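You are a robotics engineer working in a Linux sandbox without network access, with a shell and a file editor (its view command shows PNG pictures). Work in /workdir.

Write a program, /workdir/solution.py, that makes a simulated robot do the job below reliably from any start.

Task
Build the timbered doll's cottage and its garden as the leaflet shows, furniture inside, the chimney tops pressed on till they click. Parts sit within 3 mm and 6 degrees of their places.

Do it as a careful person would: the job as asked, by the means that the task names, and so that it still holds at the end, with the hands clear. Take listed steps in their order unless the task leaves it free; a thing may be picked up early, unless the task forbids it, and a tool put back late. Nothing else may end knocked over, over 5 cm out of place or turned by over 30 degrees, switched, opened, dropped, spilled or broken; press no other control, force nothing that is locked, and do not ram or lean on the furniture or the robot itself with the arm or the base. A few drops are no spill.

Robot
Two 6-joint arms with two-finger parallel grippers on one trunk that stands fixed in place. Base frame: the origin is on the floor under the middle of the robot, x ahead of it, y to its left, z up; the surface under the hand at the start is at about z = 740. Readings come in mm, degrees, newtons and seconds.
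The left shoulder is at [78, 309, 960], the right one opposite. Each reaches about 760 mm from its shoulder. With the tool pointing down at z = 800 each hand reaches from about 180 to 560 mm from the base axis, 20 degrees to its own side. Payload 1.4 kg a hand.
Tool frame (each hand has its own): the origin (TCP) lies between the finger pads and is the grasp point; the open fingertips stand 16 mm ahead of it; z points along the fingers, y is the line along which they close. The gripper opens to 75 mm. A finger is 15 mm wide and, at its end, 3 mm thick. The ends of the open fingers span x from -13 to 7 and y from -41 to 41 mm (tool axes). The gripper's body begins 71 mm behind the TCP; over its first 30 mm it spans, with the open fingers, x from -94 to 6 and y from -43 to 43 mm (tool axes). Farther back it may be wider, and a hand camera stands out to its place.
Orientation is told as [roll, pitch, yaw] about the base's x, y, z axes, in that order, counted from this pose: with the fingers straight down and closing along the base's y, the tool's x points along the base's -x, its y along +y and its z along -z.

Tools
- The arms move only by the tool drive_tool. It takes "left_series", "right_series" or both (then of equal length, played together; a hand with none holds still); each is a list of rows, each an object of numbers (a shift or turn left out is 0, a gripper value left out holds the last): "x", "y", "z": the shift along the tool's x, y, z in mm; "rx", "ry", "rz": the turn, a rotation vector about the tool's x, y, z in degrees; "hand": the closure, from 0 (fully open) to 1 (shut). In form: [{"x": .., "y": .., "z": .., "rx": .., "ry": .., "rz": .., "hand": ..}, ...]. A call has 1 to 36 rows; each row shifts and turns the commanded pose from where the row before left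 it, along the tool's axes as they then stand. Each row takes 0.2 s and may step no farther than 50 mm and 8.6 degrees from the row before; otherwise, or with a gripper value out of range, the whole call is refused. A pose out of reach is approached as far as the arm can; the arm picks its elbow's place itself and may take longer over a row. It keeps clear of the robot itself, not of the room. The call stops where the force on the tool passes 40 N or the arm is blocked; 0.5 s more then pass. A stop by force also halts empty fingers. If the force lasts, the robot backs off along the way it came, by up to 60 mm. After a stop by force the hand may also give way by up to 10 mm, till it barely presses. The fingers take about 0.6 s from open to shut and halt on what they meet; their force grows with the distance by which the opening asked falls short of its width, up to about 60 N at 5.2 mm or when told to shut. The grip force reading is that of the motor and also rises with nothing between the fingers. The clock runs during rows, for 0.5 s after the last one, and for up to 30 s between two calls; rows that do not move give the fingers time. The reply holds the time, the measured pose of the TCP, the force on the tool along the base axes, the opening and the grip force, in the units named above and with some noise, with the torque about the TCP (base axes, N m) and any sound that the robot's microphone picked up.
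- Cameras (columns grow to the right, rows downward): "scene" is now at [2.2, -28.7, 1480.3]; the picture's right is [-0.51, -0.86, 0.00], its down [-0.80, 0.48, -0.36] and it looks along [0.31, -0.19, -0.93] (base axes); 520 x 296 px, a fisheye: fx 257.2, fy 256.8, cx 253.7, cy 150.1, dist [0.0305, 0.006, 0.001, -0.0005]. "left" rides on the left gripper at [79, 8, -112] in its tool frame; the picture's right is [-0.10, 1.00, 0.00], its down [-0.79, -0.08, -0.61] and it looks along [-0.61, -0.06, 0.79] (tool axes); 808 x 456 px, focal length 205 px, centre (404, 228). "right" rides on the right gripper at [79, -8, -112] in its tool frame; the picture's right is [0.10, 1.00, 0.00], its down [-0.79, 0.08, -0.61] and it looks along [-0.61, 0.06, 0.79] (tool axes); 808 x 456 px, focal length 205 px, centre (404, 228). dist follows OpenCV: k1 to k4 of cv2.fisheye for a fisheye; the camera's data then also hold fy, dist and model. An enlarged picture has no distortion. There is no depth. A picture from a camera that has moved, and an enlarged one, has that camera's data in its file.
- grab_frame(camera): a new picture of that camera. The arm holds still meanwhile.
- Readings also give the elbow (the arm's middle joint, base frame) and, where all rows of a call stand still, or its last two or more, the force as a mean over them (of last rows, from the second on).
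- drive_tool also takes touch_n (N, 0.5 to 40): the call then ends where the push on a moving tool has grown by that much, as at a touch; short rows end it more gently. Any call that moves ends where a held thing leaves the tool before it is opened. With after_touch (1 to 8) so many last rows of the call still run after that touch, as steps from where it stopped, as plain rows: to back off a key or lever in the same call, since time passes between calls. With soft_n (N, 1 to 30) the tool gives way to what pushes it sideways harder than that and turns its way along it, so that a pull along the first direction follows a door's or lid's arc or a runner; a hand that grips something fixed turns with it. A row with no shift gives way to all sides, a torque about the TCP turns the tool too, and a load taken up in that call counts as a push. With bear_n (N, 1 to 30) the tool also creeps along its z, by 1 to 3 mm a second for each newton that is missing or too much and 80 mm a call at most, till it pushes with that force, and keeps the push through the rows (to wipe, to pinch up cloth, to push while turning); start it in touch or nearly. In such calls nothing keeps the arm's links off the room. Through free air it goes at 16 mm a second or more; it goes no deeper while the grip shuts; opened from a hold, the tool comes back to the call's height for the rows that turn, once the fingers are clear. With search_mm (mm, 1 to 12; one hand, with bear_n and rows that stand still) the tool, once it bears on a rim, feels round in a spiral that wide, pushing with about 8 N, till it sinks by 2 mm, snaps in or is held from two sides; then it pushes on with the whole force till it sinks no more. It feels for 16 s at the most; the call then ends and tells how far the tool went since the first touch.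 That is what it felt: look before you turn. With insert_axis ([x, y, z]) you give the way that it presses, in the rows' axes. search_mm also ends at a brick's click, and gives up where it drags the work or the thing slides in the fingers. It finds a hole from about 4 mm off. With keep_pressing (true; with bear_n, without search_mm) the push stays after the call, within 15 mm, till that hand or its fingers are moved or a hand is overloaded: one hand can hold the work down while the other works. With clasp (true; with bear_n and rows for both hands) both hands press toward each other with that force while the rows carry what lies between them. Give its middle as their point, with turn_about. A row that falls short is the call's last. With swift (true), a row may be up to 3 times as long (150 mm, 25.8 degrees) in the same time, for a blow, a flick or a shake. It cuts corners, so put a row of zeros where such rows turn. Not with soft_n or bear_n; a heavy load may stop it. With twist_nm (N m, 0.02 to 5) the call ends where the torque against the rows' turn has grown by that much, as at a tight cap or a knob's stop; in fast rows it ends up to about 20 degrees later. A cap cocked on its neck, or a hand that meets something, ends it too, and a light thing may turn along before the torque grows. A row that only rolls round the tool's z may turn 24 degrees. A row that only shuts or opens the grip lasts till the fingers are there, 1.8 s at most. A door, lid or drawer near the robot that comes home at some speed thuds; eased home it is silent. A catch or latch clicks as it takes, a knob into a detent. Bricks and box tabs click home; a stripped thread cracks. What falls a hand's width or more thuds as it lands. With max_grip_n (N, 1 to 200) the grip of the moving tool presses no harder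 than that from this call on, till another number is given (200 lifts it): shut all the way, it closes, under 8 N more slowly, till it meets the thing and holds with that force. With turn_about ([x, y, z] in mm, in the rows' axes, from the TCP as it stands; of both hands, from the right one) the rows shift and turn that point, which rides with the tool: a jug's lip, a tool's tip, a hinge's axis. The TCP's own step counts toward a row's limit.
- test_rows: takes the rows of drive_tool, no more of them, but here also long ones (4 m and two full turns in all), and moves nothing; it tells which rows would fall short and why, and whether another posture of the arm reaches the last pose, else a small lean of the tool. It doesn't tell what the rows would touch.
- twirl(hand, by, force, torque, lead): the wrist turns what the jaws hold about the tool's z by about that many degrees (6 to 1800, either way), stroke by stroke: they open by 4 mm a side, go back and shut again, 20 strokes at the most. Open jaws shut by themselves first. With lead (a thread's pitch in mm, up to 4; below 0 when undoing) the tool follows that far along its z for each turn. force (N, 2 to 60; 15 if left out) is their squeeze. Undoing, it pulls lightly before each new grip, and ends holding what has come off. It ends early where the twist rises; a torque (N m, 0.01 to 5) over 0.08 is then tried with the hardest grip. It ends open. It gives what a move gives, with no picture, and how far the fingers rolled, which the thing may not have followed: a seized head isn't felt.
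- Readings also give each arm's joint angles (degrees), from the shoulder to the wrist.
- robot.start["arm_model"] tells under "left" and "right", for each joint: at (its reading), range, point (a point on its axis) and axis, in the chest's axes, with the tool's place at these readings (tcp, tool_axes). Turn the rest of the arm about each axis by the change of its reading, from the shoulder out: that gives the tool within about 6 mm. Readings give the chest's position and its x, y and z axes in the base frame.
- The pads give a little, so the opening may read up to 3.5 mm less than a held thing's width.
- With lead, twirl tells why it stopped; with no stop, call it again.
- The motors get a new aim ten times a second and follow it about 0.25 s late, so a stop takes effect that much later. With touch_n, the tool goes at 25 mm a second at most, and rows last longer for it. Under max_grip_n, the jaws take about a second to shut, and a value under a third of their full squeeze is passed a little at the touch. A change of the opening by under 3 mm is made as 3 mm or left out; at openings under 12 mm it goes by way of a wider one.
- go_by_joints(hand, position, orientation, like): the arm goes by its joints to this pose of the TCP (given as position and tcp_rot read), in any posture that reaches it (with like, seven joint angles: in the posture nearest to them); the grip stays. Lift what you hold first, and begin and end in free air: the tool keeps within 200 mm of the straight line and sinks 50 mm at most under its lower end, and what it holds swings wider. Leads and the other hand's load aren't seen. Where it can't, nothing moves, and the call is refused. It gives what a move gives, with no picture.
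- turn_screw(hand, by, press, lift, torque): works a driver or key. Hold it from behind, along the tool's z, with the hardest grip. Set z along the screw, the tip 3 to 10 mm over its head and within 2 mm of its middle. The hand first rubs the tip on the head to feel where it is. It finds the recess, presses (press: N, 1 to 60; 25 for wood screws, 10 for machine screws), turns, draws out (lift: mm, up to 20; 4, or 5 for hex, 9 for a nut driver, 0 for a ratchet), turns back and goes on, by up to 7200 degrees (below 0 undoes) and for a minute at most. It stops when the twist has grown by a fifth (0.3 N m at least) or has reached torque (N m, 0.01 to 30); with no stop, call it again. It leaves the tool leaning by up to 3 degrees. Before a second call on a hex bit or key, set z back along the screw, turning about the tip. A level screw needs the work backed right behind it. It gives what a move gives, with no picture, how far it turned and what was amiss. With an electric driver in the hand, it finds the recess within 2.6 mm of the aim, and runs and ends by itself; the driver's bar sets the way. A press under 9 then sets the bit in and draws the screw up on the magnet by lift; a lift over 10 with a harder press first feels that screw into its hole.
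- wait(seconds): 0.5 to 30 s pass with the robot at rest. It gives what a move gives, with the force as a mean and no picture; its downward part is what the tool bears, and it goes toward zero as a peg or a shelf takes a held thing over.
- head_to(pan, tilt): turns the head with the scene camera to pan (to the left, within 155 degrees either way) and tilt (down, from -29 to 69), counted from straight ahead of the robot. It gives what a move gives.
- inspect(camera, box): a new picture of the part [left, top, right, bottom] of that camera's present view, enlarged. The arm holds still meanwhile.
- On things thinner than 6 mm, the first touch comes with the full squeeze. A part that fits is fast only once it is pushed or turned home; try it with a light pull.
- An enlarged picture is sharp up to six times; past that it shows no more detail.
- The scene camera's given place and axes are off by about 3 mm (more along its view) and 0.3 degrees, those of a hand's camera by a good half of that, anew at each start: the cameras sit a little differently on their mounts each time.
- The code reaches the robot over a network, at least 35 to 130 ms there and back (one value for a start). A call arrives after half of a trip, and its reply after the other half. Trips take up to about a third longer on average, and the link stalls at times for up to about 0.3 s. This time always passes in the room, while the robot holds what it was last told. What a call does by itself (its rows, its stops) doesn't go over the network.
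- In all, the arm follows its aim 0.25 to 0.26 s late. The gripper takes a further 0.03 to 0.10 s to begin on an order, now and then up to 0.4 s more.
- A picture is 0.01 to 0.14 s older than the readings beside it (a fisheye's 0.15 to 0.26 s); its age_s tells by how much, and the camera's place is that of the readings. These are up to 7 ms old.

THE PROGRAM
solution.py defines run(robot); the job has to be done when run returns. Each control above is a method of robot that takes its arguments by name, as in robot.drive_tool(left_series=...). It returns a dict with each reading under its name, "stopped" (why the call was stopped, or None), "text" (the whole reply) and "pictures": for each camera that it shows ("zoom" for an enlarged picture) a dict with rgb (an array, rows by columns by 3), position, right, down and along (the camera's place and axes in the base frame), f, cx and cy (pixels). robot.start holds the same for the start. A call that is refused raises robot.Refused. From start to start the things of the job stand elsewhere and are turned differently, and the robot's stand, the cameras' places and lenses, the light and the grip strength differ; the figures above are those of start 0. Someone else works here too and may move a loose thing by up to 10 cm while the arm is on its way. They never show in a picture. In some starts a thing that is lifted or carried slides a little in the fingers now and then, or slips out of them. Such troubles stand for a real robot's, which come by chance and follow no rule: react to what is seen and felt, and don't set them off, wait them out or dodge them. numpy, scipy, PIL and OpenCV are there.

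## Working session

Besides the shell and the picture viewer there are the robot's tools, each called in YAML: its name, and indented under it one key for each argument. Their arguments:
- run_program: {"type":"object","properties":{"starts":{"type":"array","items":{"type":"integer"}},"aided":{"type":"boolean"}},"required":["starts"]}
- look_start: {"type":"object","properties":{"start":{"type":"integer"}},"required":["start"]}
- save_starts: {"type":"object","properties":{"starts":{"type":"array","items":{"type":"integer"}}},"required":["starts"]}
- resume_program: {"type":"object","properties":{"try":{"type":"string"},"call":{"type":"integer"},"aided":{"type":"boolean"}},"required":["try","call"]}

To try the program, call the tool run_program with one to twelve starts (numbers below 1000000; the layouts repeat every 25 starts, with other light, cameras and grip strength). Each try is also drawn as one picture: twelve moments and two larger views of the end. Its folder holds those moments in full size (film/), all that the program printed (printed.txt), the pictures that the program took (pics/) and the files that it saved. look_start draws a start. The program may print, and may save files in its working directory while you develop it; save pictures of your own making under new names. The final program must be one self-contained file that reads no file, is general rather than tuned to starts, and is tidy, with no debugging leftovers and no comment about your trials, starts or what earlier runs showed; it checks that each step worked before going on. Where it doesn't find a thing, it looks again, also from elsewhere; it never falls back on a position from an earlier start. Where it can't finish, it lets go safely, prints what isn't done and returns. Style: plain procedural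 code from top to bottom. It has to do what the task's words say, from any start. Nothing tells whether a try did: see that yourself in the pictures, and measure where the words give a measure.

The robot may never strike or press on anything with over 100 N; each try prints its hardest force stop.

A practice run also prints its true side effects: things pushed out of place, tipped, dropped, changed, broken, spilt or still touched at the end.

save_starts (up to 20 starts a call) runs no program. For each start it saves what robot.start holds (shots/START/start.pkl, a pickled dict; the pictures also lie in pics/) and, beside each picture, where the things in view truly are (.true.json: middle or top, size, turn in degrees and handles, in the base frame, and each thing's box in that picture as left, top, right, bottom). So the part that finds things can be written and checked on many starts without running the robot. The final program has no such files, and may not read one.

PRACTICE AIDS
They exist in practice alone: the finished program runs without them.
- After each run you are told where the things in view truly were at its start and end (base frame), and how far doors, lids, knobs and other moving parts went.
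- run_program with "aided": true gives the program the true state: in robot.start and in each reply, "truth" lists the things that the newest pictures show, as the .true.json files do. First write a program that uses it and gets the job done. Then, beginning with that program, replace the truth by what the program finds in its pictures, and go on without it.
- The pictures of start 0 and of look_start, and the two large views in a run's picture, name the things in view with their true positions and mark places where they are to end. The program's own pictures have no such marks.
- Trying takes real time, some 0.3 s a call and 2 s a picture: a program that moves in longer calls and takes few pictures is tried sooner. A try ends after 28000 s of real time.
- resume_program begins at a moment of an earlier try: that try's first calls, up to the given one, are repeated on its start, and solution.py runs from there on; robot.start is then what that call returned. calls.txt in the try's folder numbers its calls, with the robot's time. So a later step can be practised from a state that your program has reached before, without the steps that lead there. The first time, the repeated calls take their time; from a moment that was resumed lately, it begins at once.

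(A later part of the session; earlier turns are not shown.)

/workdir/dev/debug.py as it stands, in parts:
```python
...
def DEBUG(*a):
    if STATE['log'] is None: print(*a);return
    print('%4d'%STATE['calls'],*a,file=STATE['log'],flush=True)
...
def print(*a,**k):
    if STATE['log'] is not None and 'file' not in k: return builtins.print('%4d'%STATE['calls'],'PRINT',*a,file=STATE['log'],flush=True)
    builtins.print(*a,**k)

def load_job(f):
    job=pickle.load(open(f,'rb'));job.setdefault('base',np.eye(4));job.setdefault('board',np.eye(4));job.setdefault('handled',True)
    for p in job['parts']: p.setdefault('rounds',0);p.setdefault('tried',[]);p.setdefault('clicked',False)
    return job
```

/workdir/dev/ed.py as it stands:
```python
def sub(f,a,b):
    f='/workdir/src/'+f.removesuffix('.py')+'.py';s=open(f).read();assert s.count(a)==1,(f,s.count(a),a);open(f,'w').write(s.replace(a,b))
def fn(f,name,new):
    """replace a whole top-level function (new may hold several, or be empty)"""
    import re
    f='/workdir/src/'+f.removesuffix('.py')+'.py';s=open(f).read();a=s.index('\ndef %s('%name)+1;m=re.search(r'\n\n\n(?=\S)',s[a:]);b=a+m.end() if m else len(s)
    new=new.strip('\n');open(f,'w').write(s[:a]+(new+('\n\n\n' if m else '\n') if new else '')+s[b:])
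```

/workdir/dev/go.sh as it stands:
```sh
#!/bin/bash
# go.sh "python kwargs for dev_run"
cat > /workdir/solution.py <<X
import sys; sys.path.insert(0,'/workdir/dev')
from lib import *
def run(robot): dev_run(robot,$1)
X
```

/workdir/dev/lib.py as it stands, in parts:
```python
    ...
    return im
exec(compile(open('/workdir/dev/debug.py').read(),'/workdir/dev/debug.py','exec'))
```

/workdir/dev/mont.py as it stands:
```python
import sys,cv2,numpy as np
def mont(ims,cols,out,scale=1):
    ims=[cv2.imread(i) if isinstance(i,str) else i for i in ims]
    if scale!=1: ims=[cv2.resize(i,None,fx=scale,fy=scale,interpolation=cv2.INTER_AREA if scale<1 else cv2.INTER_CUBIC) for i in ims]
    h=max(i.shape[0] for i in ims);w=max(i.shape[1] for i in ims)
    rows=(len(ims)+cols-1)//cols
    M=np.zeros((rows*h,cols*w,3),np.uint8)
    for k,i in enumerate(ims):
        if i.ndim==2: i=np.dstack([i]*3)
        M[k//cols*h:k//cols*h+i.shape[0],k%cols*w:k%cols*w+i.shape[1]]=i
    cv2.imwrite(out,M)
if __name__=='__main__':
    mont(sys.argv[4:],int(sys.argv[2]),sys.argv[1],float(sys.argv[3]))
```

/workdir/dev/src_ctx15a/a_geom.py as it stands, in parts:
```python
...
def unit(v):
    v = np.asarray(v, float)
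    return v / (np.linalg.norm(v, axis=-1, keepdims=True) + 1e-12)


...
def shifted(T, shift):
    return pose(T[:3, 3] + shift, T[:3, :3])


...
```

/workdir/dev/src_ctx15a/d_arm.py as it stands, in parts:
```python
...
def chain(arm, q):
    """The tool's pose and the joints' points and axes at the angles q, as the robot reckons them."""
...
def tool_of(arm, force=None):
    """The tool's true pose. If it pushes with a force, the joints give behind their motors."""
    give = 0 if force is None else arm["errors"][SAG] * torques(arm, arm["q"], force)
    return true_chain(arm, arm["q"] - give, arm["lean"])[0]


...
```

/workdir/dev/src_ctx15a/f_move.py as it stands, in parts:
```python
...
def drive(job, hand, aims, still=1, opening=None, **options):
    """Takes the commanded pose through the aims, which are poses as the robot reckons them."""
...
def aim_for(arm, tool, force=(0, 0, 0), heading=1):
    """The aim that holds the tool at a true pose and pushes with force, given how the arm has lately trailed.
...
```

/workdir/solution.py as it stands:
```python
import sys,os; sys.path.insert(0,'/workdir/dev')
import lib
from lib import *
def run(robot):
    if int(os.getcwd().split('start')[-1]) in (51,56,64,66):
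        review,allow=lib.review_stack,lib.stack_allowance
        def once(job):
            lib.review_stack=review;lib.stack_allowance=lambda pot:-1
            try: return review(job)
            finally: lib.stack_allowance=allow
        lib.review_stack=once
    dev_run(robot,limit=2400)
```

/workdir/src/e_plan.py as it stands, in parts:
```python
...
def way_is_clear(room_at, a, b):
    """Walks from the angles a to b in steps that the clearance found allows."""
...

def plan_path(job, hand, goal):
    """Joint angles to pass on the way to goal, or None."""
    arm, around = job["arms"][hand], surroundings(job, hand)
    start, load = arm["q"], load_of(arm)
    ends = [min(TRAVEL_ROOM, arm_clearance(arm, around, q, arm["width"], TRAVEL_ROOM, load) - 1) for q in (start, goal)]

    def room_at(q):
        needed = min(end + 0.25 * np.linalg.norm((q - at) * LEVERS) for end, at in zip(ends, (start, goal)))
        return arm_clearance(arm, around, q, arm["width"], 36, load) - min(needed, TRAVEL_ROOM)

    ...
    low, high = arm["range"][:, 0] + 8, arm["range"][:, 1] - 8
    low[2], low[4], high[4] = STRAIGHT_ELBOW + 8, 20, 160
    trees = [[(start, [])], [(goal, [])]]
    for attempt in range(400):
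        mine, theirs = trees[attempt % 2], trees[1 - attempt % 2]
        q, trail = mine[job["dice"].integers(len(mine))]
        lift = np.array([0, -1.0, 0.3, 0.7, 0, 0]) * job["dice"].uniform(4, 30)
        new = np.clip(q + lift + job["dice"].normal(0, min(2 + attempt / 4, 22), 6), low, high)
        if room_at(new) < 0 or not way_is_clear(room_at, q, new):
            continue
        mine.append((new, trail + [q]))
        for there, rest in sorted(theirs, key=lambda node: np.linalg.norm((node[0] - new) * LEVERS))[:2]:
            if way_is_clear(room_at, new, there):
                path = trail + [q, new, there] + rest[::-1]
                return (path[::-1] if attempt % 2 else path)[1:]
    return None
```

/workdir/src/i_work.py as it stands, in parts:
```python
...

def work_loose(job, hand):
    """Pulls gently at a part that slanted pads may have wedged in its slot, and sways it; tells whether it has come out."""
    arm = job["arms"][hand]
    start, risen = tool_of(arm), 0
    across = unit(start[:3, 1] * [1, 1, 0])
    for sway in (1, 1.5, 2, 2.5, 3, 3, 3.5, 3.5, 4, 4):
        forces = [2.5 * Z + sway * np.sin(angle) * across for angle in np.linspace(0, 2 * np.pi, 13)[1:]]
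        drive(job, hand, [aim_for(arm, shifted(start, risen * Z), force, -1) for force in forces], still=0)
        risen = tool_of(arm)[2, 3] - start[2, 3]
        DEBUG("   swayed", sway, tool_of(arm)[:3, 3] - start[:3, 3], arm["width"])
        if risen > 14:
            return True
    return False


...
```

```bash
cd /workdir && awk '$1>=270 && $1<=360' runs/060_start62/log.txt | grep -v hover | cut -c1-170 | head -70; awk '$1>=720 && $1<=760' runs/060_start62/log.txt | grep -v hover | cut -c1-170 | head -30;  awk '$1>=470 && $1<=550' runs/060_start87/log.txt | grep -v hover | cut -c1-170 | head -70
```

```text
 273    last look 0.69 [-0.13  0.42  0.15] [-0.13  0.16 -0.1 ]
 275    close_on [-0.42 -4.55 -0.85] [ 0.2  0.3 -0.3]
 276    close_on [ 2.76 -0.72  3.72] [ 0.33 -0.7   0.06]
 277    close_on [-1.13 -1.13  0.15] [ 0.29  0.13 -0.02]
 278    grip 7.0 4.0 4.4
 279    swayed 1 [-2.6  -0.36  1.21] 5.0
 280    swayed 1.5 [-3.09 -0.7   1.91] 5.0
 281    swayed 2 [-3.58 -0.81  2.26] 5.0
 282    swayed 2.5 [-4.05 -1.03  3.13] 4.8
 283    swayed 3 [-4.5  -1.03  4.05] 4.5
 284    swayed 3 [-4.6  -1.19  4.79] 4.5
 285    swayed 3.5 [-5.24 -1.37  5.36] 4.2
 286    swayed 3.5 [-5.64 -1.47  5.84] 4.0
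 287    swayed 4 [-6.09 -1.27  7.67] 4.0
 288    swayed 4 [-6.2  -1.8  10.64] 4.0
 298        1871 q 0.44 shown 1.22 found 0.13 [ 37.94 208.83  12.19] [-0.11 -0.01  0.99] -175
 298        2515 q 0.48 shown 1.63 found 0.30 [ 34.28 231.98  13.62] [0.13 0.   0.99] 0
 298    examined long wall 2 lost
 299 long wall take left w4.0 tilt 42 lean 15 skew 0 total 34.8 at [ 34. 232.   0.] then goal tilt 47 lean 27 cost 17.2 sunk 8
 304    last look 0.80 [ 0.22  0.84 -0.04] [-0.56 -2.68  0.03]
 306    close_on [ 1.53 -3.6   1.17] [ 0.31 -0.44 -0.21]
 307    close_on [-0.39 -2.27 -0.22] [0.23 0.33 0.04]
 308    close_on [2.55 0.12 2.12] [ 0.36 -0.63 -0.03]
 309    close_on [0.99 0.64 0.37] [ 0.19 -0.11 -0.04]
 310    grip 7.5 4.0 9.3
 311    swayed 1 [ 0.12 -0.38  1.75] 7.2
 312    swayed 1.5 [-0.55 -0.27  2.07] 7.0
 313    swayed 2 [-0.87 -0.53  2.61] 7.0
 314    swayed 2.5 [-0.65 -0.79  3.95] 6.8
 315    swayed 3 [-3.45 -0.68  4.76] 4.5
 316    swayed 3 [-4.2  -0.87  5.27] 4.2
 317    swayed 3.5 [-5.01 -0.94  6.05] 4.0
 318    swayed 3.5 [-5.54 -1.32  7.15] 4.0
 319    swayed 4 [-5.97 -1.34  7.46] 4.0
 320    swayed 4 [-6.34 -1.53  8.55] 4.0
 329        4804 q 0.96 shown 1.78 found 0.90 [ 34.24 231.01   8.41] [ 0.19 -0.    0.98] -0
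 329        4818 q 0.97 shown 1.77 found 0.86 [ 34.36 231.04   8.24] [ 0.19 -0.    0.98] 0
 329    examined long wall 2 (np.float64(0.7471334260102865), np.float64(4.48430686199838))
 329 long wall NO LEG
 329 SAVED held clock 688 real 933 cpu 158
 335        4060 q 0.68 shown 1.44 found 0.95 [ 34.34 231.35   8.15] [-0.19 -0.    0.98] -180
 335        4066 q 0.68 shown 1.76 found 0.92 [ 34.33 231.33   8.14] [0.19 0.   0.98] -0
 335    examined long wall 2 (np.float64(0.44900346913821765), np.float64(0.13178520633663204))
 335 long wall NO LEG
 335 SAVED held clock 700 real 951 cpu 163
 335 PRINT nudge: the long wall cannot be got at
 339        780 q 0.18 shown 1.07 found 0.07 [ 47.71 214.42  10.99] [0. 0. 1.] -152
 339        4332 q 0.71 shown 1.46 found 0.91 [ 34.36 231.29   8.12] [-0.19 -0.    0.98] -180
 339    examined long wall 2 (np.float64(0.07322615617474201), np.float64(0.04770210895414638))
 339 long wall NO LEG
 339 SAVED held clock 710 real 970 cpu 168
 339 PRINT nudge: the long wall cannot be got at
 343        1515 q 0.45 shown 1.07 found 0.12 [ 46.65 185.15  12.96] [ 0.1  -0.09  0.99] 16
 343        4357 q 0.71 shown 1.47 found 0.92 [ 34.37 231.32   8.1 ] [-0.19 -0.    0.98] -180
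 343    examined long wall 2 (np.float64(0.0447462381164773), np.float64(0.007551634408027299))
 343 long wall NO LEG
 343 SAVED held clock 720 real 987 cpu 172
 343 SAVED long wall clock 720 real 987 cpu 172
 343 long wall NO LEG
 343 SAVED held clock 720 real 992 cpu 174
 347        817 q 0.15 shown 1.34 found 0.09 [ 37.73 211.27  10.99] [0. 0. 1.] -166
 347        4291 q 0.70 shown 1.47 found 0.91 [ 34.34 231.31   8.12] [-0.19 -0.    0.98] -180
 347    examined long wall 2 (np.float64(0.04467903019583325), np.float64(0.01916169236473573))
 347 long wall NO LEG
 347 SAVED held clock 731 real 1011 cpu 179
 347 PRINT nudge: the long wall cannot be got at
 351        610 q 0.13 shown 1.09 found 0.12 [ 37.26 184.64  11.52] [0. 0. 1.] -174
 351        4250 q 0.69 shown 1.47 found 0.91 [ 34.33 231.31   8.14] [-0.19 -0.    0.98] -180
 351    examined long wall 2 (np.float64(0.022609313012654442), np.float64(0.006951260804798258))
 351 long wall NO LEG
 720    placed 0.85 off 0.09 angle 0.48 [ 0.02  0.09 -0.03]
 721 SAVED window clock 1551 real 2038 cpu 342
 721 long wall NO LEG
 721 SAVED held clock 1551 real 2043 cpu 344
 728        1840 q 0.27 shown 1.32 found 0.14 [ 44.07 222.12   4.5 ] [0.03 0.04 1.  ] 176
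 728        6096 q 0.83 shown 1.51 found 0.97 [ 33.56 231.47   0.13] [ 0.03 -0.    1.  ] -180
 728    examined long wall 2 (np.float64(8.067764978332326), np.float64(12.678639599248175))
 728 long wall take left w4.0 tilt 25 lean -18 skew 0 total 35.4 at [ 34. 231.   0.] then goal tilt 33 lean -27 cost 17.2 sunk 8
 733    last look 0.79 [-0.21 -0.29  0.39] [-0.15  0.26 -0.05]
 735    close_on [-0.99 -5.98  2.05] [-0.01 -0.16 -0.71]
 736    close_on [ 0.31 -2.38  0.26] [-0.14  0.04 -0.3 ]
 737    close_on [ 0.38 -1.8   0.22] [-0.08 -0.4  -0.22]
 738    close_on [ 0.38 -0.64  0.81] [-0.18 -0.31 -0.12]
 739    grip 6.5 4.0 8.6
 740    swayed 1 [-0.37  0.15  2.12] 6.0
 741    swayed 1.5 [-0.48  0.22  3.27] 6.0
 742    swayed 2 [-0.93 -0.33  3.57] 5.8
 743    swayed 2.5 [-2.07 -0.47  4.65] 4.2
 744    swayed 3 [-2.36 -0.57  5.5 ] 4.0
 745    swayed 3 [-2.58 -0.37  6.65] 4.0
 746    swayed 3.5 [-3.   -0.38  7.46] 4.0
 747    swayed 3.5 [-3.32 -0.3   8.42] 3.8
 748    swayed 4 [-3.74 -0.66 10.63] 3.8
 749    swayed 4 [ 9.48 -2.02 23.92] 3.8
 751    tightened 3.0 53.6
 751 long wall goal  tilt 33 lean -27 cost 17.2 sunk 8
 751 SAVED held clock 1626 real 2101 cpu 350
 758    held 0.91 ['0.89', '0.93'] [ 0.12  0.45 -0.18] [ 0.76 -0.07  0.19] sd [0.37 0.19 0.26]
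 470 SAVED fireplace clock 1022 real 1147 cpu 188
 470 long wall take left w4.0 tilt 42 lean 15 skew 0 total 33.6 at [ 34. 232.   0.] then goal tilt 47 lean 27 cost 17.2 sunk 8
 475    last look 0.75 [-0.56  0.33  0.18] [-0.31  0.5  -0.07]
 477    close_on [-0.32 -4.39 -0.67] [ 0.33  0.01 -0.14]
 478    close_on [ 2.12 -0.07  5.08] [ 0.43 -0.51 -0.08]
 479    close_on [ 1.05 -0.25 -1.34] [ 0.35 -0.04  0.05]
 480    grip 5.0 4.0 11.2
 481    swayed 1 [ 0.03 -0.09  1.95] 4.9
 482    swayed 1.5 [-0.24 -0.14  2.89] 4.9
 483    swayed 2 [-0.54 -0.15  4.44] 4.7
 484    swayed 2.5 [-1.39 -0.44  4.74] 4.3
 485    swayed 3 [-1.73 -0.51  6.34] 4.3
 486    swayed 3 [-1.95 -0.36  7.01] 4.1
 487    swayed 3.5 [-2.71 -0.26  7.58] 4.1
 488    REPLY left stopped in row 9 (left hand): the held thing left the tool; the commanded pose is now the measured one ['stopped in row 9 (left hand): the held thing l
 488 PRINT advance: the left arm was stopped: stopped in row 9 (left hand): the held thing left the tool; the commanded pose is now the measured one
 499        -131 q -0.02 shown 1.38 found 0.10 [ 45.65 232.56  -0.82] [0.17 0.05 0.98] 178
 499        4453 q 0.72 shown 1.82 found 0.98 [ 33.26 231.22  -0.01] [-0.05  0.    1.  ] 0
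 499    examined long wall 2 (np.float64(0.8492868063803545), np.float64(3.003014283405616))
 499 long wall take left w4.0 tilt 33 lean 18 skew 0 total 38.6 at [ 33. 231.  -0.] then goal tilt 39 lean 27 cost 16.8 sunk 8
 504    last look 0.83 [-0.01  0.24  0.25] [ 0.01 -0.04 -0.11]
 506    close_on [ 1.35 -1.53  0.94] [ 0.28 -0.05  0.18]
 507    close_on [-0.46 -1.43 -1.04] [ 0.38  0.01 -0.2 ]
 508    close_on [-1.89 -0.2  -2.92] [0.26 0.43 0.12]
 509    close_on [-0.68  0.78  0.05] [ 0.16  0.24 -0.07]
 510    grip 6.1 4.0 9.6
 511    swayed 1 [-0.24 -0.39  2.08] 5.8
 512    swayed 1.5 [-1.08 -0.43  2.5 ] 5.6
 513    swayed 2 [-1.24 -0.18  3.29] 5.4
 514    swayed 2.5 [-2.89 -0.22  4.13] 4.0
 515    swayed 3 [-3.47 -0.22  4.69] 4.0
 516    swayed 3 [-3.82 -0.3   5.41] 4.0
 517    swayed 3.5 [-4.36 -0.32  6.03] 3.8
 518    swayed 3.5 [-4.32 -0.45  6.97] 3.8
 519    swayed 4 [-4.26 -0.55  8.05] 3.8
 520    swayed 4 [-4.48 -1.86 10.92] 3.8
 529        1482 q 0.45 shown 1.14 found 0.06 [ 61.53 209.28  -0.04] [-0.1   0.06  0.99] -163
 529        1780 q 0.38 shown 1.54 found 0.33 [ 35.13 231.95   5.76] [0.19 0.01 0.98] 1
 529    examined long wall 2 lost
 530 long wall take left w4.0 tilt 27 lean -18 skew 0 total 35.5 at [ 34. 232.   0.] then goal tilt 33 lean -27 cost 17.0 sunk 8
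 535    last look 0.87 [-0.13 -0.23  0.07] [ 0.23 -2.38  0.09]
 537    close_on [ 2.22 -4.91  2.64] [ 0.46 -0.87 -0.36]
 538    close_on [ 2.16 -0.11 -0.87] [ 0.46  0.04 -0.2 ]
 539    close_on [-0.21 -0.47  0.72] [ 0.38 -0.08 -0.14]
 540    grip 5.4 4.0 11.0
 541    swayed 1 [ 0.11 -0.38  1.94] 5.4
 542    swayed 1.5 [ 0.36 -0.16  2.98] 5.4
 543    swayed 2 [ 0.15 -0.48  3.85] 5.2
 544    swayed 2.5 [ 0.31 -0.5   4.2 ] 5.2
 545    swayed 3 [-0.39 -0.75  4.52] 5.2
 546    swayed 3 [-0.5  -0.32  5.26] 5.2
 547    swayed 3.5 [-0.36 -1.    6.5 ] 5.0
 548    swayed 3.5 [ 0.66 -1.36 10.56] 5.2
 549    swayed 4 [10.81 -2.35 24.69] 3.6
```

```bash
cd /workdir && cat src/e_route.py
```

```text
# ---------------------------------------------------------------------------
# Grips, and routes from where a part is to where it belongs
# ---------------------------------------------------------------------------

GROUND_CORNER, GROUND_SIZE = np.array([-400, -650]), np.array([600, 1300])  # of the height map, in cells of 1 mm
MARGINS, MARGIN_COSTS = (1, 2, 4, 7), np.array([np.inf, 3.0, 1.2, 0.4, 0.0])
# Where the arm cannot reach otherwise, the pads meet a part at a slant: a lean, a skew about the upright, and their cost.
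SQUARE, SLANTS = [(0, 0, 0)], sorted(range(-27, 28, 3), key=abs)[1:]
PUTTING_SLANTS = [(lean, 0, 2 + (lean / 8) ** 2) for lean in SLANTS]
TAKING_SLANTS = SQUARE + [(0, skew, 3 + (skew / 10) ** 2) for skew in SLANTS] + [(lean, 0, 7 + (lean / 6) ** 2) for lean in SLANTS]
BACK_OFF, STAND_OFF = 35.0, 65.0  # how far a hand waits from a part that lies, and from one in the other hand
TABLE_COST, HANDOVER_COST = 6.0, 8.0


def backed(tool, distance):
    return tool @ pose(-distance * Z)


def ground_under(bodies, ground):
    """A height map with bodies added."""
    ground = ground.copy()
    for form, T in bodies:
        corners = apply(T, form["points"])[:, :2] - GROUND_CORNER
        (x0, y0), (x1, y1) = np.clip([corners.min(0), corners.max(0) + 1], 0, GROUND_SIZE).astype(int)
        spots = np.mgrid[x0:x1, y0:y1, :1].reshape(3, -1).T + np.r_[GROUND_CORNER + 0.5, 0]
        tops = 1e5 * (1 - cast([(form, T)], 1e5 * Z, spots - 1e5 * Z)[0])
        ground[x0:x1, y0:y1] = np.maximum(ground[x0:x1, y0:y1], tops.reshape(x1 - x0, y1 - y0))
    return ground


def ground_of(job, without=()):
    if "ground" not in job:
        job["ground"] = ground_under(fixed_bodies(job) + [(LEAFLET, np.eye(4)), (TRUNK, job["arms"]["left"]["kit"])],
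                                     np.full(GROUND_SIZE, TABLE_Z, np.float32))
    return ground_under(part_bodies(job, list(without) + [part for part in job["parts"] if part["hand"]]), job["ground"])


def cells_of(points):
    """Where points lie in a flattened height map."""
    x, y = (np.clip(points[..., k] - GROUND_CORNER[k], 0, GROUND_SIZE[k] - 1).astype(np.int32) for k in (0, 1))
    return x * np.int32(GROUND_SIZE[1]) + y


def widened(ground):
    """The height map grown by each of the margins."""
    return [cv2.dilate(ground, cv2.getStructuringElement(cv2.MORPH_ELLIPSE, (2 * r + 1, 2 * r + 1))).ravel() + 0.7 * r - 0.4
            for r in MARGINS]


def spread_out(poses, points):
    """Points, alike or each pose's own, as all the poses place them."""
    poses = poses.astype(np.float32)
    return points.astype(np.float32) @ np.swapaxes(poses[..., :3, :3], -1, -2) + poses[..., None, :3, 3]


def hand_distance(points, width, slack):
    """How far points in the tool's frame are from a hand that closes to width from slack a side wider."""
    x, y, z = points[..., 0], np.abs(points[..., 1]) - width / 2, points[..., 2]
    heights, rears, thicks = np.array(FINGER)[::-1].T
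    finger = np.maximum.reduce([z - 16, x - FINGER_FRONT, 0.7 * (np.interp(z, heights, rears) - x),
                                y - slack - np.interp(z, heights, thicks), 5 * (0.9 - y)])
    palm = np.maximum.reduce([z + 56, np.abs(points[..., 1]) - 50, -102 - x, x - 108, np.minimum(x - 12, z + 96)])
    return np.minimum(finger, palm)


def grips_of(kind, finely=False):
    """All ways to take a kind of part: the tool's poses in its frame, the widths, the costs and the pads' middles."""
    if finely in kind["grips"]:
        return kind["grips"][finely]
    planes, grips, dice = kind["shape"]["planes"], [], np.random.default_rng(0)
    heights, rears, _ = np.array(FINGER)[::-1].T
    for rank, (axis, bounds) in enumerate(kind["faces"]):
        normal, extent = np.eye(3)[axis], np.ptp(bounds, axis=1)
        width, narrow = extent[axis], np.delete(extent, axis).min() < 14
        ticks = [[b.mean()] if k == axis else np.arange(b[0] + 0.75, b[1], 1.5) for k, b in enumerate(bounds)]
        face = np.stack(np.meshgrid(*ticks), -1).reshape(-1, 3)
        for side in (1, -1):
            surface = face + side * normal * (width / 2 - 0.2)
            face = face[(surface @ planes[..., :3].transpose(0, 2, 1) + planes[:, None, :, 3]).max(2).min(0) < 0.8]
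        pitch = np.clip(extent / 8, 3, 12)
        spots = np.unique(np.round((face - bounds.mean(1)) / pitch), axis=0) * pitch + bounds.mean(1)
        for angle in range(0, 360, 5 if finely else 10) if kind["turns"] or axis < 2 else (0,):
            for side in (1, -1):
                z = turn(normal, angle) @ np.roll(normal, 1)
                R = np.column_stack([np.cross(side * normal, z), side * normal, z])
                tips = np.concatenate([spots - ahead * z for ahead in ((9, 12, 14.5) if narrow else (9,))])
                x, _, depth = np.moveaxis((face - tips[:, None]) @ R, -1, 0)
                inset = np.minimum.reduce([16 - depth, depth + 17, FINGER_FRONT - x, 0.7 * (x - np.interp(depth, heights, rears))])
                weight = np.clip(inset / 4, 0, 1)
                keep = (weight.sum(1) > 1) & (depth.min(1) > -45)
                weight, tips, swallowed = weight[keep], tips[keep], -depth[keep].min(1)
                area = weight.sum(1)
                pad = weight @ face / area[:, None]
                span = weight @ (face ** 2).sum(1) / area - (pad ** 2).sum(1)
                cost = (12 / (span + 1) + 8 / (area + 1) + np.linalg.norm((pad - kind["middle"])[:, :2], axis=1) / 18
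                        + np.maximum(0, swallowed - 5) / 40)
                G = np.tile(pose(R=R), (len(tips), 1, 1))
                G[:, :3, 3] = tips
                room = hand_distance((kind["skin"] - tips[:, None]) @ R, width, 6).min(1, initial=9)
                cost = cost + np.clip((3 - room) / 1.5, 0, None) ** 2
                keep = np.flatnonzero((room > 0.9) & (cost < 14))
                most = 45 if finely else 7 if z[2] > 0.2 else 12 if rank and kind["turns"] else 45
                keep = keep[np.argsort(cost[keep] + dice.random(len(keep)))[:most]]
                grips.append((G[keep], np.full(len(keep), width), cost[keep], pad[keep]))
    kind["grips"][finely] = dict(zip(("G", "width", "cost", "pad"), (np.concatenate(column) for column in zip(*grips))))
    return kind["grips"][finely]


def variants(kind, T):
    """The poses that put a part where T does."""
    return np.array([T @ flat_pose(0, 0, 0, angle) for angle in kind["turns"] or range(0, 360, 15)])


def slanted(tools, pads, lean, skew):
    """Tool poses turned about the pads, so that the line they close along is out of level, or swung round."""
    R = Rotation.from_rotvec(np.radians(lean * unit(np.cross(tools[:, :3, 1], Z)) + skew * Z)).as_matrix()
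    tools = tools.copy()
    tools[:, :3, :3], tools[:, :3, 3] = R @ tools[:, :3, :3], pads + np.einsum("ijk,ik->ij", R, tools[:, :3, 3] - pads)
    return tools


def reach_costs(arm, tools, rise):
    """What speaks against tool poses for the arm itself, which also has to rise and back off from them."""
    cost = np.full(len(tools), np.inf)
    k = np.flatnonzero((tools[:, 2, 2] < 0.2) & (np.abs(tools[:, 2, 1]) < 0.55) & ((tools[:, 2] @ HAND_CORNERS.T).min(1) > TABLE_Z))
    cost[k] = (np.arccos(np.clip(-tools[k, 2, 2], -1, 1)) / 0.9) ** 2 + 4 * tools[k, 2, 1] ** 2
    for before, after in ((0, 0), (rise, 0), (0, -BACK_OFF)):
        cost[k] += rough_joints(arm, pose(before * Z) @ tools[k] @ pose(after * Z))[1] / 3
        k = k[np.isfinite(cost[k])]
    return cost


def trunk_room(aims, widths):
    """How far hands at reckoned poses are from the robot's platform and the feet of its arms, up to 50."""
    room, near = np.full(len(aims), 50.0), np.flatnonzero((aims[:, 0, 3] < 400) & (aims[:, 2, 3] < 1150))
    for some in np.array_split(near, len(near) // 300 + 1):
        x, y, z = np.moveaxis(spread_out(aims[some], HAND_HULL + HULL_OPENS * widths[some, None, None]), -1, 0)
        for beside, above in ((x - 160, np.maximum(z - 842, 785 - z)), (np.hypot(x - 60, np.abs(y) - 300) - 48, z - 985)):
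            apart = np.where((beside > 0) & (above > 0), np.hypot(beside, above), np.maximum(beside, above))
            room[some] = np.minimum(room[some], apart.min(1))
    return room


def trunk_costs(arm, tools, widths):
    """What speaks against tool poses that the robot will hardly let its hand take, or come to."""
    rooms = [trunk_room(reckoned(arm, rough_joints(arm, backed(tools, back))[0] + SHOULDER_FRICTION), widths + 12) + back / 8
             for back in (0, BACK_OFF)]
    return np.where(np.minimum(*rooms) > 2, np.clip((15 - np.minimum(*rooms)) / 3.5, 0, None) ** 2, np.inf)


def room_costs(tools, widths, grounds):
    """What speaks against tool poses in a height map's surroundings. The palm has to keep the widest margin."""
    def margins_kept(tools, points, grounds):
        placed = spread_out(tools, points)
        cells = cells_of(placed)
        return sum((placed[..., 2] > ground[cells]).all(1) for ground in grounds)

    cost, k = np.full(len(tools), np.inf), np.flatnonzero(margins_kept(tools, PALM_SWEEP, grounds[-1:]))
    fingers = FINGER_SWEEP + np.sign(FINGER_SWEEP[:, 1:2]) * widths[k, None, None] / 2 * Y
    cost[k] = MARGIN_COSTS[margins_kept(tools[k], fingers, grounds)]
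    return cost


def stances(arm, grips, poses, rise, grounds=None, slants=SQUARE):
    """For each grip the least cost of holding a part at one of the poses, which pose that is, and the pads' slant."""
    square = (poses[None] @ grips["G"][:, None]).reshape(-1, 4, 4)
    pads, widths = spread_out(poses, grips["pad"]).transpose(1, 0, 2).reshape(-1, 3), np.repeat(grips["width"], len(poses))
    tools, cost, slant = square.copy(), np.full(len(square), np.inf), np.zeros((len(square), 2))
    k = np.flatnonzero(square[:, 2, 2] < 0.2)
    for lean, skew, extra in slants:
        k = k[(cost[k] > extra + 4) & (np.abs(square[k, 2, 1]) < (0.1 if extra else 0.55))]
        if len(k):
            tried = slanted(square[k], pads[k], lean, skew)
            # Skewed fingers that lie flat would squeeze a part out over their edges.
            costs = reach_costs(arm, tried, rise) + extra + (skew / 6) ** 2 * (1 / (tried[:, 2, 2] ** 2 + 0.01) - 0.99)
            if grounds is not None:
                hopeful = np.flatnonzero(costs < cost[k])
                for some in np.array_split(hopeful, len(hopeful) // 500 + 1):
                    costs[some] += room_costs(tried[some], widths[k[some]], grounds)
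                hopeful = np.flatnonzero(costs < cost[k])
                if len(hopeful):
                    costs[hopeful] += trunk_costs(arm, tried[hopeful], widths[k[hopeful]])
            better = costs < cost[k]
            cost[k[better]], tools[k[better]], slant[k[better]] = costs[better], tried[better], (lean, skew)
    which = cost.reshape(-1, len(poses)).argmin(1)
    best = np.arange(len(which)) * len(poses) + which
    return {"cost": cost[best], "T": poses[which], "lean": slant[best, 0], "skew": slant[best, 1], "tool": tools[best]}


def goal_stances(job, part, arm, grips, grounds):
    """Stances at a part's goal. A panel may be let go part way down its grooves, or leaning in their mouths."""
    kind, depth, best = KINDS[part["kind"]], part["depth"], None
    ways = [(depth, SQUARE, 0), (25, SQUARE, 1.5), (8, PUTTING_SLANTS, 1.5)][:3 if depth > 25 else 1]
    headroom = 9 if arm["held"] is part else 16
    for sunk, slants, extra in ways:
        if best is None or (best["cost"] + grips["cost"]).min() > extra + 2:
            way = stances(arm, grips, variants(kind, shifted(goal_of(job, part), (depth - sunk) * Z)), sunk + headroom, grounds, slants)
            blind = 4 * np.clip(way["tool"][:, 2, :3] @ arm["mount"][:3, 2] + 0.35, 0, None)
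            way.update(cost=way["cost"] + extra + blind + bad_luck(part, arm["hand"], way["tool"]), sunk=np.full(len(blind), sunk))
            if best is not None:
                kept = best["cost"] <= way["cost"]
                for name in way:
                    way[name][kept] = best[name][kept]
            best = way
    return best


def resting_places(job, kind, ground, rests):
    """Free places on the mat or beside it where a part can be put down in one of the rests."""
    dice, count = job["dice"], 2500
    middle = (job["arms"]["left"]["kit"] @ [380, 0, 0, 1])[:2]
    spots = dice.uniform((TABLE_FRONT + 30 + kind["size"] / 3, -520), (MAT_BOX[1], 520), (count, 2))
    on_mat = ground.ravel()[cells_of(spots)] > TABLE_Z / 2
    poses = np.array([flat_pose(*spot, TABLE_Z * (not high), dice.uniform(0, 360)) @ rests[dice.integers(len(rests))]
                      for spot, high in zip(spots, on_mat)])
    cells = cells_of(spread_out(poses, kind["skin"][::1 + len(kind["skin"]) // 300]))
    room = np.where(on_mat, *(cv2.distanceTransform(np.uint8(np.abs(ground - level) < 0.5), cv2.DIST_L2, 3).ravel()[cells].min(1)
                              for level in (0, TABLE_Z)))
    order = np.argsort(np.linalg.norm(spots - middle, axis=1) / 12 - np.minimum(room, 30) + dice.uniform(0, 12, count))
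    return poses[order[room[order] > 6][:70]]


def handover_costs(kind, grips):
    """For each pair of grips, what speaks against two hands having them at once, and the part's turn between them."""
    turns = np.array([flat_pose(0, 0, 0, angle) for angle in kind["turns"] or (0, 90, 180, 270)])
    between = np.linalg.inv(grips["G"])[:, None, None] @ turns[None, None] @ grips["G"][None, :, None]
    room = np.full(between.shape[:3], -1.0)
    a, b, c = np.nonzero(between[..., 2, 2] < 0.5)
    for some in np.array_split(np.arange(len(a)), len(a) // 2000 + 1):
        points = HAND_OUTLINE + np.sign(HAND_OUTLINE[:, 1:2]) * (grips["width"][b[some], None, None] / 2) * Y
        room[a[some], b[some], c[some]] = hand_distance(spread_out(between[a[some], b[some], c[some]], points),
                                                        grips["width"][a[some], None], 6).min(1)
    room = np.minimum(room, room.transpose(1, 0, 2)[..., -np.arange(len(turns))])
    cost = np.where(room > 3, np.clip((9 - room) / 4, 0, None) ** 2, np.inf)
    return cost.min(2), turns[cost.argmin(2)]


def meeting_pose(job, giver, given, taken, width):
    """A pose in the air at which a part can pass from one grip to another that is so wide, or None."""
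    arms = job["arms"][giver], job["arms"][other_hand(giver)]
    poses = np.tile(np.eye(4), (4000, 1, 1))
    poses[:, :3, :3] = Rotation.from_quat(job["dice"].normal(size=(len(poses), 4))).as_matrix()
    poses[:, :3, 3] = apply(arms[0]["kit"], job["dice"].uniform((330, -120, 930), (480, 120, 1050), (len(poses), 3)))
    cost = sum(rough_joints(arm, poses @ backed(G, back))[1] / 2 + (poses @ G)[:, 2, 2] / 2
               for arm, G in zip(arms, (given, taken)) for back in (0, STAND_OFF))
    arounds = [surroundings(job, arm["hand"], other_arm=False) for arm in arms]
    for k in np.argsort(cost)[:25]:
        if np.isfinite(cost[k]):
            q = [joints_for(arm, poses[k] @ G) for arm, G in zip(arms, (given, taken))]
            giving, waiting = arm_bodies(arms[0], q[0]), joints_for(arms[1], poses[k] @ backed(taken, STAND_OFF))
            if (all(arm_clearance(arm, around, angles, 30, 30) >= 25 for arm, around, angles in zip(arms, arounds, q))
                    and arm_clearance(arms[1], obstacles(giving[3:]), q[1], 30, 20) >= 15
                    and arm_clearance(arms[1], arounds[1], waiting, width + 12, 20) >= 15
                    and arm_clearance(arms[1], obstacles(giving), waiting, width + 12, 20) >= 8):
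                return poses[k]
    return None


def some_of(grips, k):
    return {name: column[k] for name, column in grips.items()}


def held_grip(part):
    return {"G": inverse(part["in hand"])[None], "width": np.array([part["width"]]), "cost": np.zeros(1), "pad": part["pad"][None]}


def rise_at(part, T):
    """How far a part at T has to be lifted to be well free."""
    return 12 + (part["depth"] if gap(T, part["goal"])[0] < part["depth"] + 5 else 13)


def arm_fits(job, part, hand, tool):
    """Whether the arm's links are clear with its tool there. A plan leaves some room for how the part comes to be held."""
    arm = job["arms"][hand]
    T, P, A, _ = true_chain(arm, joints_for(arm, tool), np.zeros(6))
    around = surroundings(job, hand, [part], other_arm=False)
    return all(clearance(around, apply(L, link), 15) > (8 if arm["held"] is part else 12) for L, link in zip(link_poses(T, P, A), LINK_SKINS))


def bad_luck(part, hand, tools):
    """What speaks against tool poses that are like those which have been tried before."""
    cost = np.zeros(len(tools))
    for tried_hand, tried in part["tried"]:
        unlike = np.linalg.norm(tools[:, :3, 3] - tried[:3, 3], axis=1) / 15 + np.linalg.norm(tools[:, :3, :3] - tried[:3, :3], axis=(1, 2))
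        cost += 1.5 * np.clip(1 - unlike, 0, 1) * (tried_hand == hand)
    return cost


def joined(some, others):
    return {name: np.concatenate([some[name], others[name]]) for name in some}


def next_leg(job, part):
    """The best next thing to do with a part: to "take" it, or else to bring it to the "goal", "table" or other "hand"."""
    for thorough, finely in ((False, False), (True, False), (True, False), (True, True)):
        leg = plan_route(job, part, grips_of(KINDS[part["kind"]], finely), thorough)
        if leg:
            return leg
        if thorough and not part["hand"] and not KINDS[part["kind"]]["turns"]:
            part["T"] = part["T"] @ flat_pose(0, 0, 0, 5)
    return None


def pick_costs(job, part, grips, grounds):
    """Each arm's stances for taking a loose part with the grips, and all that speaks against them."""
    kind = KINDS[part["kind"]]
    picks = [stances(job["arms"][hand], grips, variants(kind, part["T"]), rise_at(part, part["T"]), grounds, TAKING_SLANTS) for hand in HANDS]
    # A light grip with slanted pads lifts a part straight only from over its middle.
    aside = np.linalg.norm((grips["pad"] - kind["middle"]) @ part["T"][:2, :3].T, axis=1)
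    return picks, grips["cost"] + [pick["cost"] + aside * (pick["lean"] != 0) / 4 + bad_luck(part, hand, pick["tool"])
                                   + (aside + 15 * (grips["width"] < 6)) * (pick["skew"] / 28) ** 2 for hand, pick in zip(HANDS, picks)]


def plan_route(job, part, grips, thorough):
    """The first leg of the cheapest route. Changes of grip are weighed if they promise much, or if asked to be thorough."""
    kind, arms = KINDS[part["kind"]], [job["arms"][hand] for hand in HANDS]
    ground = ground_under([(EAVES, job["base"])] * (STAGES.get(part["kind"], 0) > STAGES["pot"]), ground_of(job, [part]))
    grounds = widened(ground)
    if part["hand"]:
        h, held = HANDS.index(part["hand"]), held_grip(part)
        ends = [goal_stances(job, part, arm, held, grounds) for arm in arms]
        if ends[h]["cost"][0] < part["expected"] + 2 and arm_fits(job, part, HANDS[h], ends[h]["tool"][0]):
            return dict(some_of(ends[h], 0), to="goal")
        ends = [joined(end, goal_stances(job, part, arm, grips, grounds)) for arm, end in zip(arms, ends)]
        grips = joined(held, grips)
        start = np.full((2, len(grips["G"])), np.inf)
        start[h, 0] = 0
    else:
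        picks, start = pick_costs(job, part, grips, grounds)
        ends = [goal_stances(job, part, arm, grips, grounds) for arm in arms]
    end = np.array([stance["cost"] for stance in ends])
    places, table, pair, few = [], np.zeros((0,) + end.shape), np.zeros((0, 0)), np.zeros(0, int)
    if np.isinf(start).all():
        return None
    if thorough or not (start + end).min() < start.min() + (end + grips["cost"]).min() + TABLE_COST:
        noise = job["dice"].exponential(1.5, end.shape[1])
        ranked = [np.argsort(cost + noise)[:np.isfinite(cost).sum()] for cost in [*start, *(end + grips["cost"])]]
        many, few = (np.unique(np.concatenate([order[:count] for order in ranked])) for count in (200, 45))
        rests = [rest for rest in rests_of(kind, 0.25) if rest[2, 3] + kind["middle"] @ rest[2, :3] > 4]
        places = resting_places(job, kind, ground, rests) if rests else []
        table = np.full((len(places),) + end.shape, np.inf)
        for m, place in enumerate(places):
            for h, arm in enumerate(arms):
                table[m, h, many] = stances(arm, some_of(grips, many), variants(kind, place)[::1 + 2 * (not kind["turns"])], 40)["cost"]
        pair, pair_turns = handover_costs(kind, some_of(grips, few))
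    checked = {}
    for _ in range(400):
        to_go = end
        for _ in range(2):
            onward = to_go + grips["cost"]
            by_table = table + (table + onward).min((1, 2), keepdims=True) + TABLE_COST
            by_hand = np.full(end.shape + (len(few),), np.inf)
            by_hand[:, few] = pair + onward[::-1, None, few] + HANDOVER_COST
            options = np.array([end, by_table.min(0, initial=np.inf), by_hand.min(2, initial=np.inf)])
            to_go = options.min(0)
        h, g = np.unravel_index((start + to_go).argmin(), end.shape)
        if np.isinf(start[h, g] + to_go[h, g]):
            break
        way = options[:, h, g].argmin()
        if way == 0:
            leg = dict(some_of(ends[h], g), to="goal")
            if not arm_fits(job, part, HANDS[h], leg["tool"]):
                end[h, g] = np.inf
                continue
        elif way == 1:
            m = by_table[:, h, g].argmin()
            if m not in checked:
                checked[m] = [stances(arm, some_of(grips, many), variants(kind, places[m]), 40, grounds) for arm in arms]
                table[m][:, many] = [stance["cost"] for stance in checked[m]]
                continue
            leg = dict(some_of(checked[m][h], np.searchsorted(many, g)), to="table")
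            if not arm_fits(job, part, HANDS[h], leg["tool"]):
                table[m, h, g] = np.inf
                continue
        else:
            a, b = np.searchsorted(few, g), by_hand[h, g].argmin()
            leg = dict(some_of(grips, few[b]), to="hand", turn=pair_turns[a, b], expected=end[1 - h, few[b]])
            leg["T"] = meeting_pose(job, HANDS[h], grips["G"][g], leg["turn"] @ leg["G"], leg["width"])
            if leg["T"] is None:
                pair[a, b] = np.inf
                continue
        if part["hand"]:
            return leg
        if arm_fits(job, part, HANDS[h], picks[h]["tool"][g]):
            return {**some_of(picks[h], g), **some_of(grips, g), "to": "take", "hand": HANDS[h], "then": leg,
                    "total": start[h, g] + to_go[h, g], "expected": end[h, g] if way == 0 else -np.inf}
        start[h, g] = np.inf
    return None


def ways_out(job, part):
    """The free ways along which a part could slide a little; first those after which it can best be taken, however it turns."""
    kind, ground = KINDS[part["kind"]], ground_of(job, [part])
    grounds, points, middle = widened(ground), apply(part["T"], kind["skin"]), apply(part["T"], kind["middle"])
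    options = []
    for angle in np.arange(0, 360, 10) + job["dice"].uniform(0, 10):
        way = 45 * turn(Z, angle) @ X
        below = ground.ravel()[cells_of(points + np.linspace(0.2, 1.1, 10)[:, None, None] * way)]
        if below.max() < points[:, 2].min() + 2.5 and middle[0] + way[0] > TABLE_FRONT + 40:
            ends = [dict(part, T=shifted(turned(part["T"], turn(Z, yaw), middle), way)) for yaw in (-25, 0, 25)]
            costs = [min(pick_costs(job, end, grips_of(kind, True), grounds)[1].min(), 40) for end in ends]
            options.append((np.mean(costs) + np.linalg.norm(middle + way - [-150, 0, 0]) / 10, way))
    return [way for _, way in sorted(options, key=lambda option: option[0])]


def plan_nudge(job, part, hand):
    """The pose from which shut fingertips can push a part out of a place where no grip fits, and the shift; or None."""
    kind, arm, dice = KINDS[part["kind"]], job["arms"][hand], job["dice"]
    points, middle = apply(part["T"], kind["skin"]), apply(part["T"], kind["middle"])
    before, after = widened(ground_of(job)), widened(ground_of(job, [part]))
    frames = np.tile(pose(middle), (200000, 1, 1))
    frames[:, :3, :3] = Rotation.from_quat(dice.normal(size=(len(frames), 4))).as_matrix()
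    frames = backed(frames[frames[:, 2, 2] < -0.55], 16)
    frames = frames[np.isfinite(rough_joints(arm, frames)[1])]
    for way in ways_out(job, part)[:4] if len(frames) else ():
        axes = np.array([unit(way), np.cross(Z, unit(way)), Z])
        local = (points - middle) @ axes.T
        rear, floor, height = local[np.abs(local[:, 1]) < 10, 0].min(), local[:, 2].min(), np.ptp(local[:, 2])
        shifts = np.linspace(0, 1.25, 7)[:, None] * way
        options = []
        for _ in range(80):
            tools, offsets = dice.choice(frames, 3000), dice.uniform((-22, -10, 0.45 * height), (-5, 10, 0.8 * height), (3000, 3))
            tools[:, :3, 3] += (offsets + [rear, 0, floor]) @ axes
            cost = 6 * (1 + tools[:, 2, 2]) + np.abs(offsets) @ [0.1, 0.3, 0.2]
            for shift in shifts:
                tools, cost = tools[np.isfinite(cost)], cost[np.isfinite(cost)]
                cost += room_costs(pose(shift) @ tools, np.zeros(len(tools)), after if shift.any() else before)
                cost += sum(rough_joints(arm, pose(shift + rise * Z) @ tools)[1] for rise in (0, 40)) / len(shifts)
            options += [(cost[k], tools[k]) for k in np.argsort(cost)[:1] if np.isfinite(cost[k])]
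        for _, tool in sorted(options, key=lambda option: option[0]):
            if all(arm_fits(job, part, hand, shifted(tool, shift)) for shift in shifts[::3]):
                return tool, shifts[-1]
    return None
```

```bash
cd /workdir && cp -r src dev/src_ctx16a && cat > dev/t.py <<'E'
import sys
sys.path.insert(0,'/workdir/dev')
from ed import *
fn('i_work','work_loose','''def work_loose(job, hand):
    """Pulls gently at a part that slanted pads may have wedged in its slot, and sways it; tells whether it has come out."""
    arm = job["arms"][hand]
    start, risen = tool_of(arm), [0]
    across = unit(start[:3, 1] * [1, 1, 0])
    while risen[-1] < 14 and (len(risen) < 12 or risen[-1] > risen[-6] + 1):
        sway, pull = min(0.6 + 0.4 * len(risen), 4), np.clip(1.5 + 0.15 * len(risen), 2.5, 3.5)
        forces = [pull * Z + sway * np.sin(angle) * across for angle in np.linspace(0, 2 * np.pi, 13)[1:]]
        drive(job, hand, [aim_for(arm, shifted(start, risen[-1] * Z), force, -1) for force in forces], still=0)
        risen.append(tool_of(arm)[2, 3] - start[2, 3])
        DEBUG("   swayed", sway, tool_of(arm)[:3, 3] - start[:3, 3], arm["width"])
    return risen[-1] >= 14
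''')
sub('e_plan','''def plan_path(job, hand, goal):''','''def wrist_radius(arm, q):
    """How far the wrist is ahead of the arm's upright axis. Near that axis, the arm may swing into another posture."""
    _, P, A = chain(arm, q)
    return (P[5] - P[0]) @ np.cross(A[1], Z)


def shortened(room_at, path):
    """A path without its start, and without the angles that can be passed by."""
    if len(path) < 2:
        return []
    k = next((k for k in range(len(path) - 1, 1, -1) if way_is_clear(room_at, path[0], path[k])), 1)
    return [path[k]] + shortened(room_at, path[k:])


def plan_path(job, hand, goal):''')
sub('e_plan','''        if room_at(new) < 0 or not way_is_clear(room_at, q, new):''','''        if wrist_radius(arm, new) < 130 or room_at(new) < 0 or not way_is_clear(room_at, q, new):''')
sub('e_plan','''                return (path[::-1] if attempt % 2 else path)[1:]''','''                return shortened(room_at, path[::-1] if attempt % 2 else path)''')
E
python3 dev/t.py && python3 dev/names.py; cat > dev/t.py <<'E'
from lib import *
import glob,time
print(sorted(glob.glob('/workdir/runs/060_start84/job*.pkl')))
job=load_job('/workdir/runs/060_start84/job425.pkl')
for hand,arm in job['arms'].items():
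    print(hand,wrist_radius(arm,arm['park']),wrist_radius(arm,np.array([-28.69,-28.92,49.9,80.11,52.59,-1.2])),wrist_radius(arm,np.array([-6.61,67.58,45.51,66.92,58.79,80.99])),arm['park'])
arm=job['arms']['left']; r=job['arms']['right']; r['q']=r['park'].copy()
arm['q']=np.array([-6.61,67.58,45.51,66.92,58.79,80.99]); arm['width']=16
for k in range(8):
    t=time.time(); p=plan_path(job,'left',arm['park']); print(round(time.time()-t,1), None if p is None else [(q.round(0),round(wrist_radius(arm,q))) for q in p])
E
python3 dev/t.py
```

```text
unused set()
['/workdir/runs/060_start84/job1009.pkl', '/workdir/runs/060_start84/job1020.pkl', '/workdir/runs/060_start84/job1041.pkl', '/workdir/runs/060_start84/job1058.pkl', '/workdir/runs/060_start84/job1092.pkl', '/workdir/runs/060_start84/job1123.pkl', '/workdir/runs/060_start84/job1140.pkl', '/workdir/runs/060_start84/job1162.pkl', '/workdir/runs/060_start84/job1199.pkl', '/workdir/runs/060_start84/job1225.pkl', '/workdir/runs/060_start84/job1257.pkl', '/workdir/runs/060_start84/job1276.pkl', '/workdir/runs/060_start84/job1294.pkl', '/workdir/runs/060_start84/job134.pkl', '/workdir/runs/060_start84/job1356.pkl', '/workdir/runs/060_start84/job1394.pkl', '/workdir/runs/060_start84/job1412.pkl', '/workdir/runs/060_start84/job1449.pkl', '/workdir/runs/060_start84/job1467.pkl', '/workdir/runs/060_start84/job1494.pkl', '/workdir/runs/060_start84/job1506.pkl', '/workdir/runs/060_start84/job151.pkl', '/workdir/runs/060_start84/job1527.pkl', '/workdir/runs/060_start84/job1541.pkl', '/workdir/runs/060_start84/job1587.pkl', '/workdir/runs/060_start84/job254.pkl', '/workdir/runs/060_start84/job288.pkl', '/workdir/runs/060_start84/job322.pkl', '/workdir/runs/060_start84/job340.pkl', '/workdir/runs/060_start84/job345.pkl', '/workdir/runs/060_start84/job378.pkl',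 '/workdir/runs/060_start84/job425.pkl', '/workdir/runs/060_start84/job46.pkl', '/workdir/runs/060_start84/job471.pkl', '/workdir/runs/060_start84/job501.pkl', '/workdir/runs/060_start84/job524.pkl', '/workdir/runs/060_start84/job527.pkl', '/workdir/runs/060_start84/job578.pkl', '/workdir/runs/060_start84/job603.pkl', '/workdir/runs/060_start84/job619.pkl', '/workdir/runs/060_start84/job649.pkl', '/workdir/runs/060_start84/job660.pkl', '/workdir/runs/060_start84/job684.pkl', '/workdir/runs/060_start84/job694.pkl', '/workdir/runs/060_start84/job727.pkl', '/workdir/runs/060_start84/job739.pkl', '/workdir/runs/060_start84/job772.pkl', '/workdir/runs/060_start84/job784.pkl', '/workdir/runs/060_start84/job810.pkl', '/workdir/runs/060_start84/job841.pkl', '/workdir/runs/060_start84/job882.pkl', '/workdir/runs/060_start84/job901.pkl', '/workdir/runs/060_start84/job921.pkl', '/workdir/runs/060_start84/job939.pkl', '/workdir/runs/060_start84/job975.pkl', '/workdir/runs/060_start84/job985.pkl']
left 227.92653385997184 24.21872223785017 512.9485394134523 [-38.58  -9.67 113.42  76.24  90.    -8.57]
right 227.85202365046376 24.099315400739542 513.0117339342183 [-38.54  -9.69 113.44  76.26  90.01  -8.53]
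0.2 [(array([-9., 47., 54., 78., 57., 84.]), 467), (array([-39., -10., 113.,  76.,  90.,  -9.]), 228)]
0.1 [(array([-5., 58., 47., 74., 57., 80.]), 496), (array([-39., -10., 113.,  76.,  90.,  -9.]), 228)]
0.1 [(array([-7., 41., 56., 80., 57., 81.]), 449), (array([-39., -10., 113.,  76.,  90.,  -9.]), 228)]
0.1 [(array([-6., 58., 47., 74., 58., 81.]), 498), (array([-39., -10., 113.,  76.,  90.,  -9.]), 228)]
0.1 [(array([-11.,  55.,  49.,  77.,  62.,  82.]), 487), (array([-39., -10., 113.,  76.,  90.,  -9.]), 228)]
0.1 [(array([-6., 49., 53., 80., 58., 85.]), 468), (array([-39., -10., 113.,  76.,  90.,  -9.]), 228)]
0.1 [(array([-6., 60., 48., 71., 55., 81.]), 503), (array([-39., -10., 113.,  76.,  90.,  -9.]), 228)]
0.1 [(array([-5., 43., 56., 80., 60., 81.]), 453), (array([-39., -10., 113.,  76.,  90.,  -9.]), 228)]
```

```bash
cd /workdir && dev/go.sh "limit=2400" && cat solution.py
```

```text
import sys; sys.path.insert(0,'/workdir/dev')
from lib import *
def run(robot): dev_run(robot,limit=2400)
```

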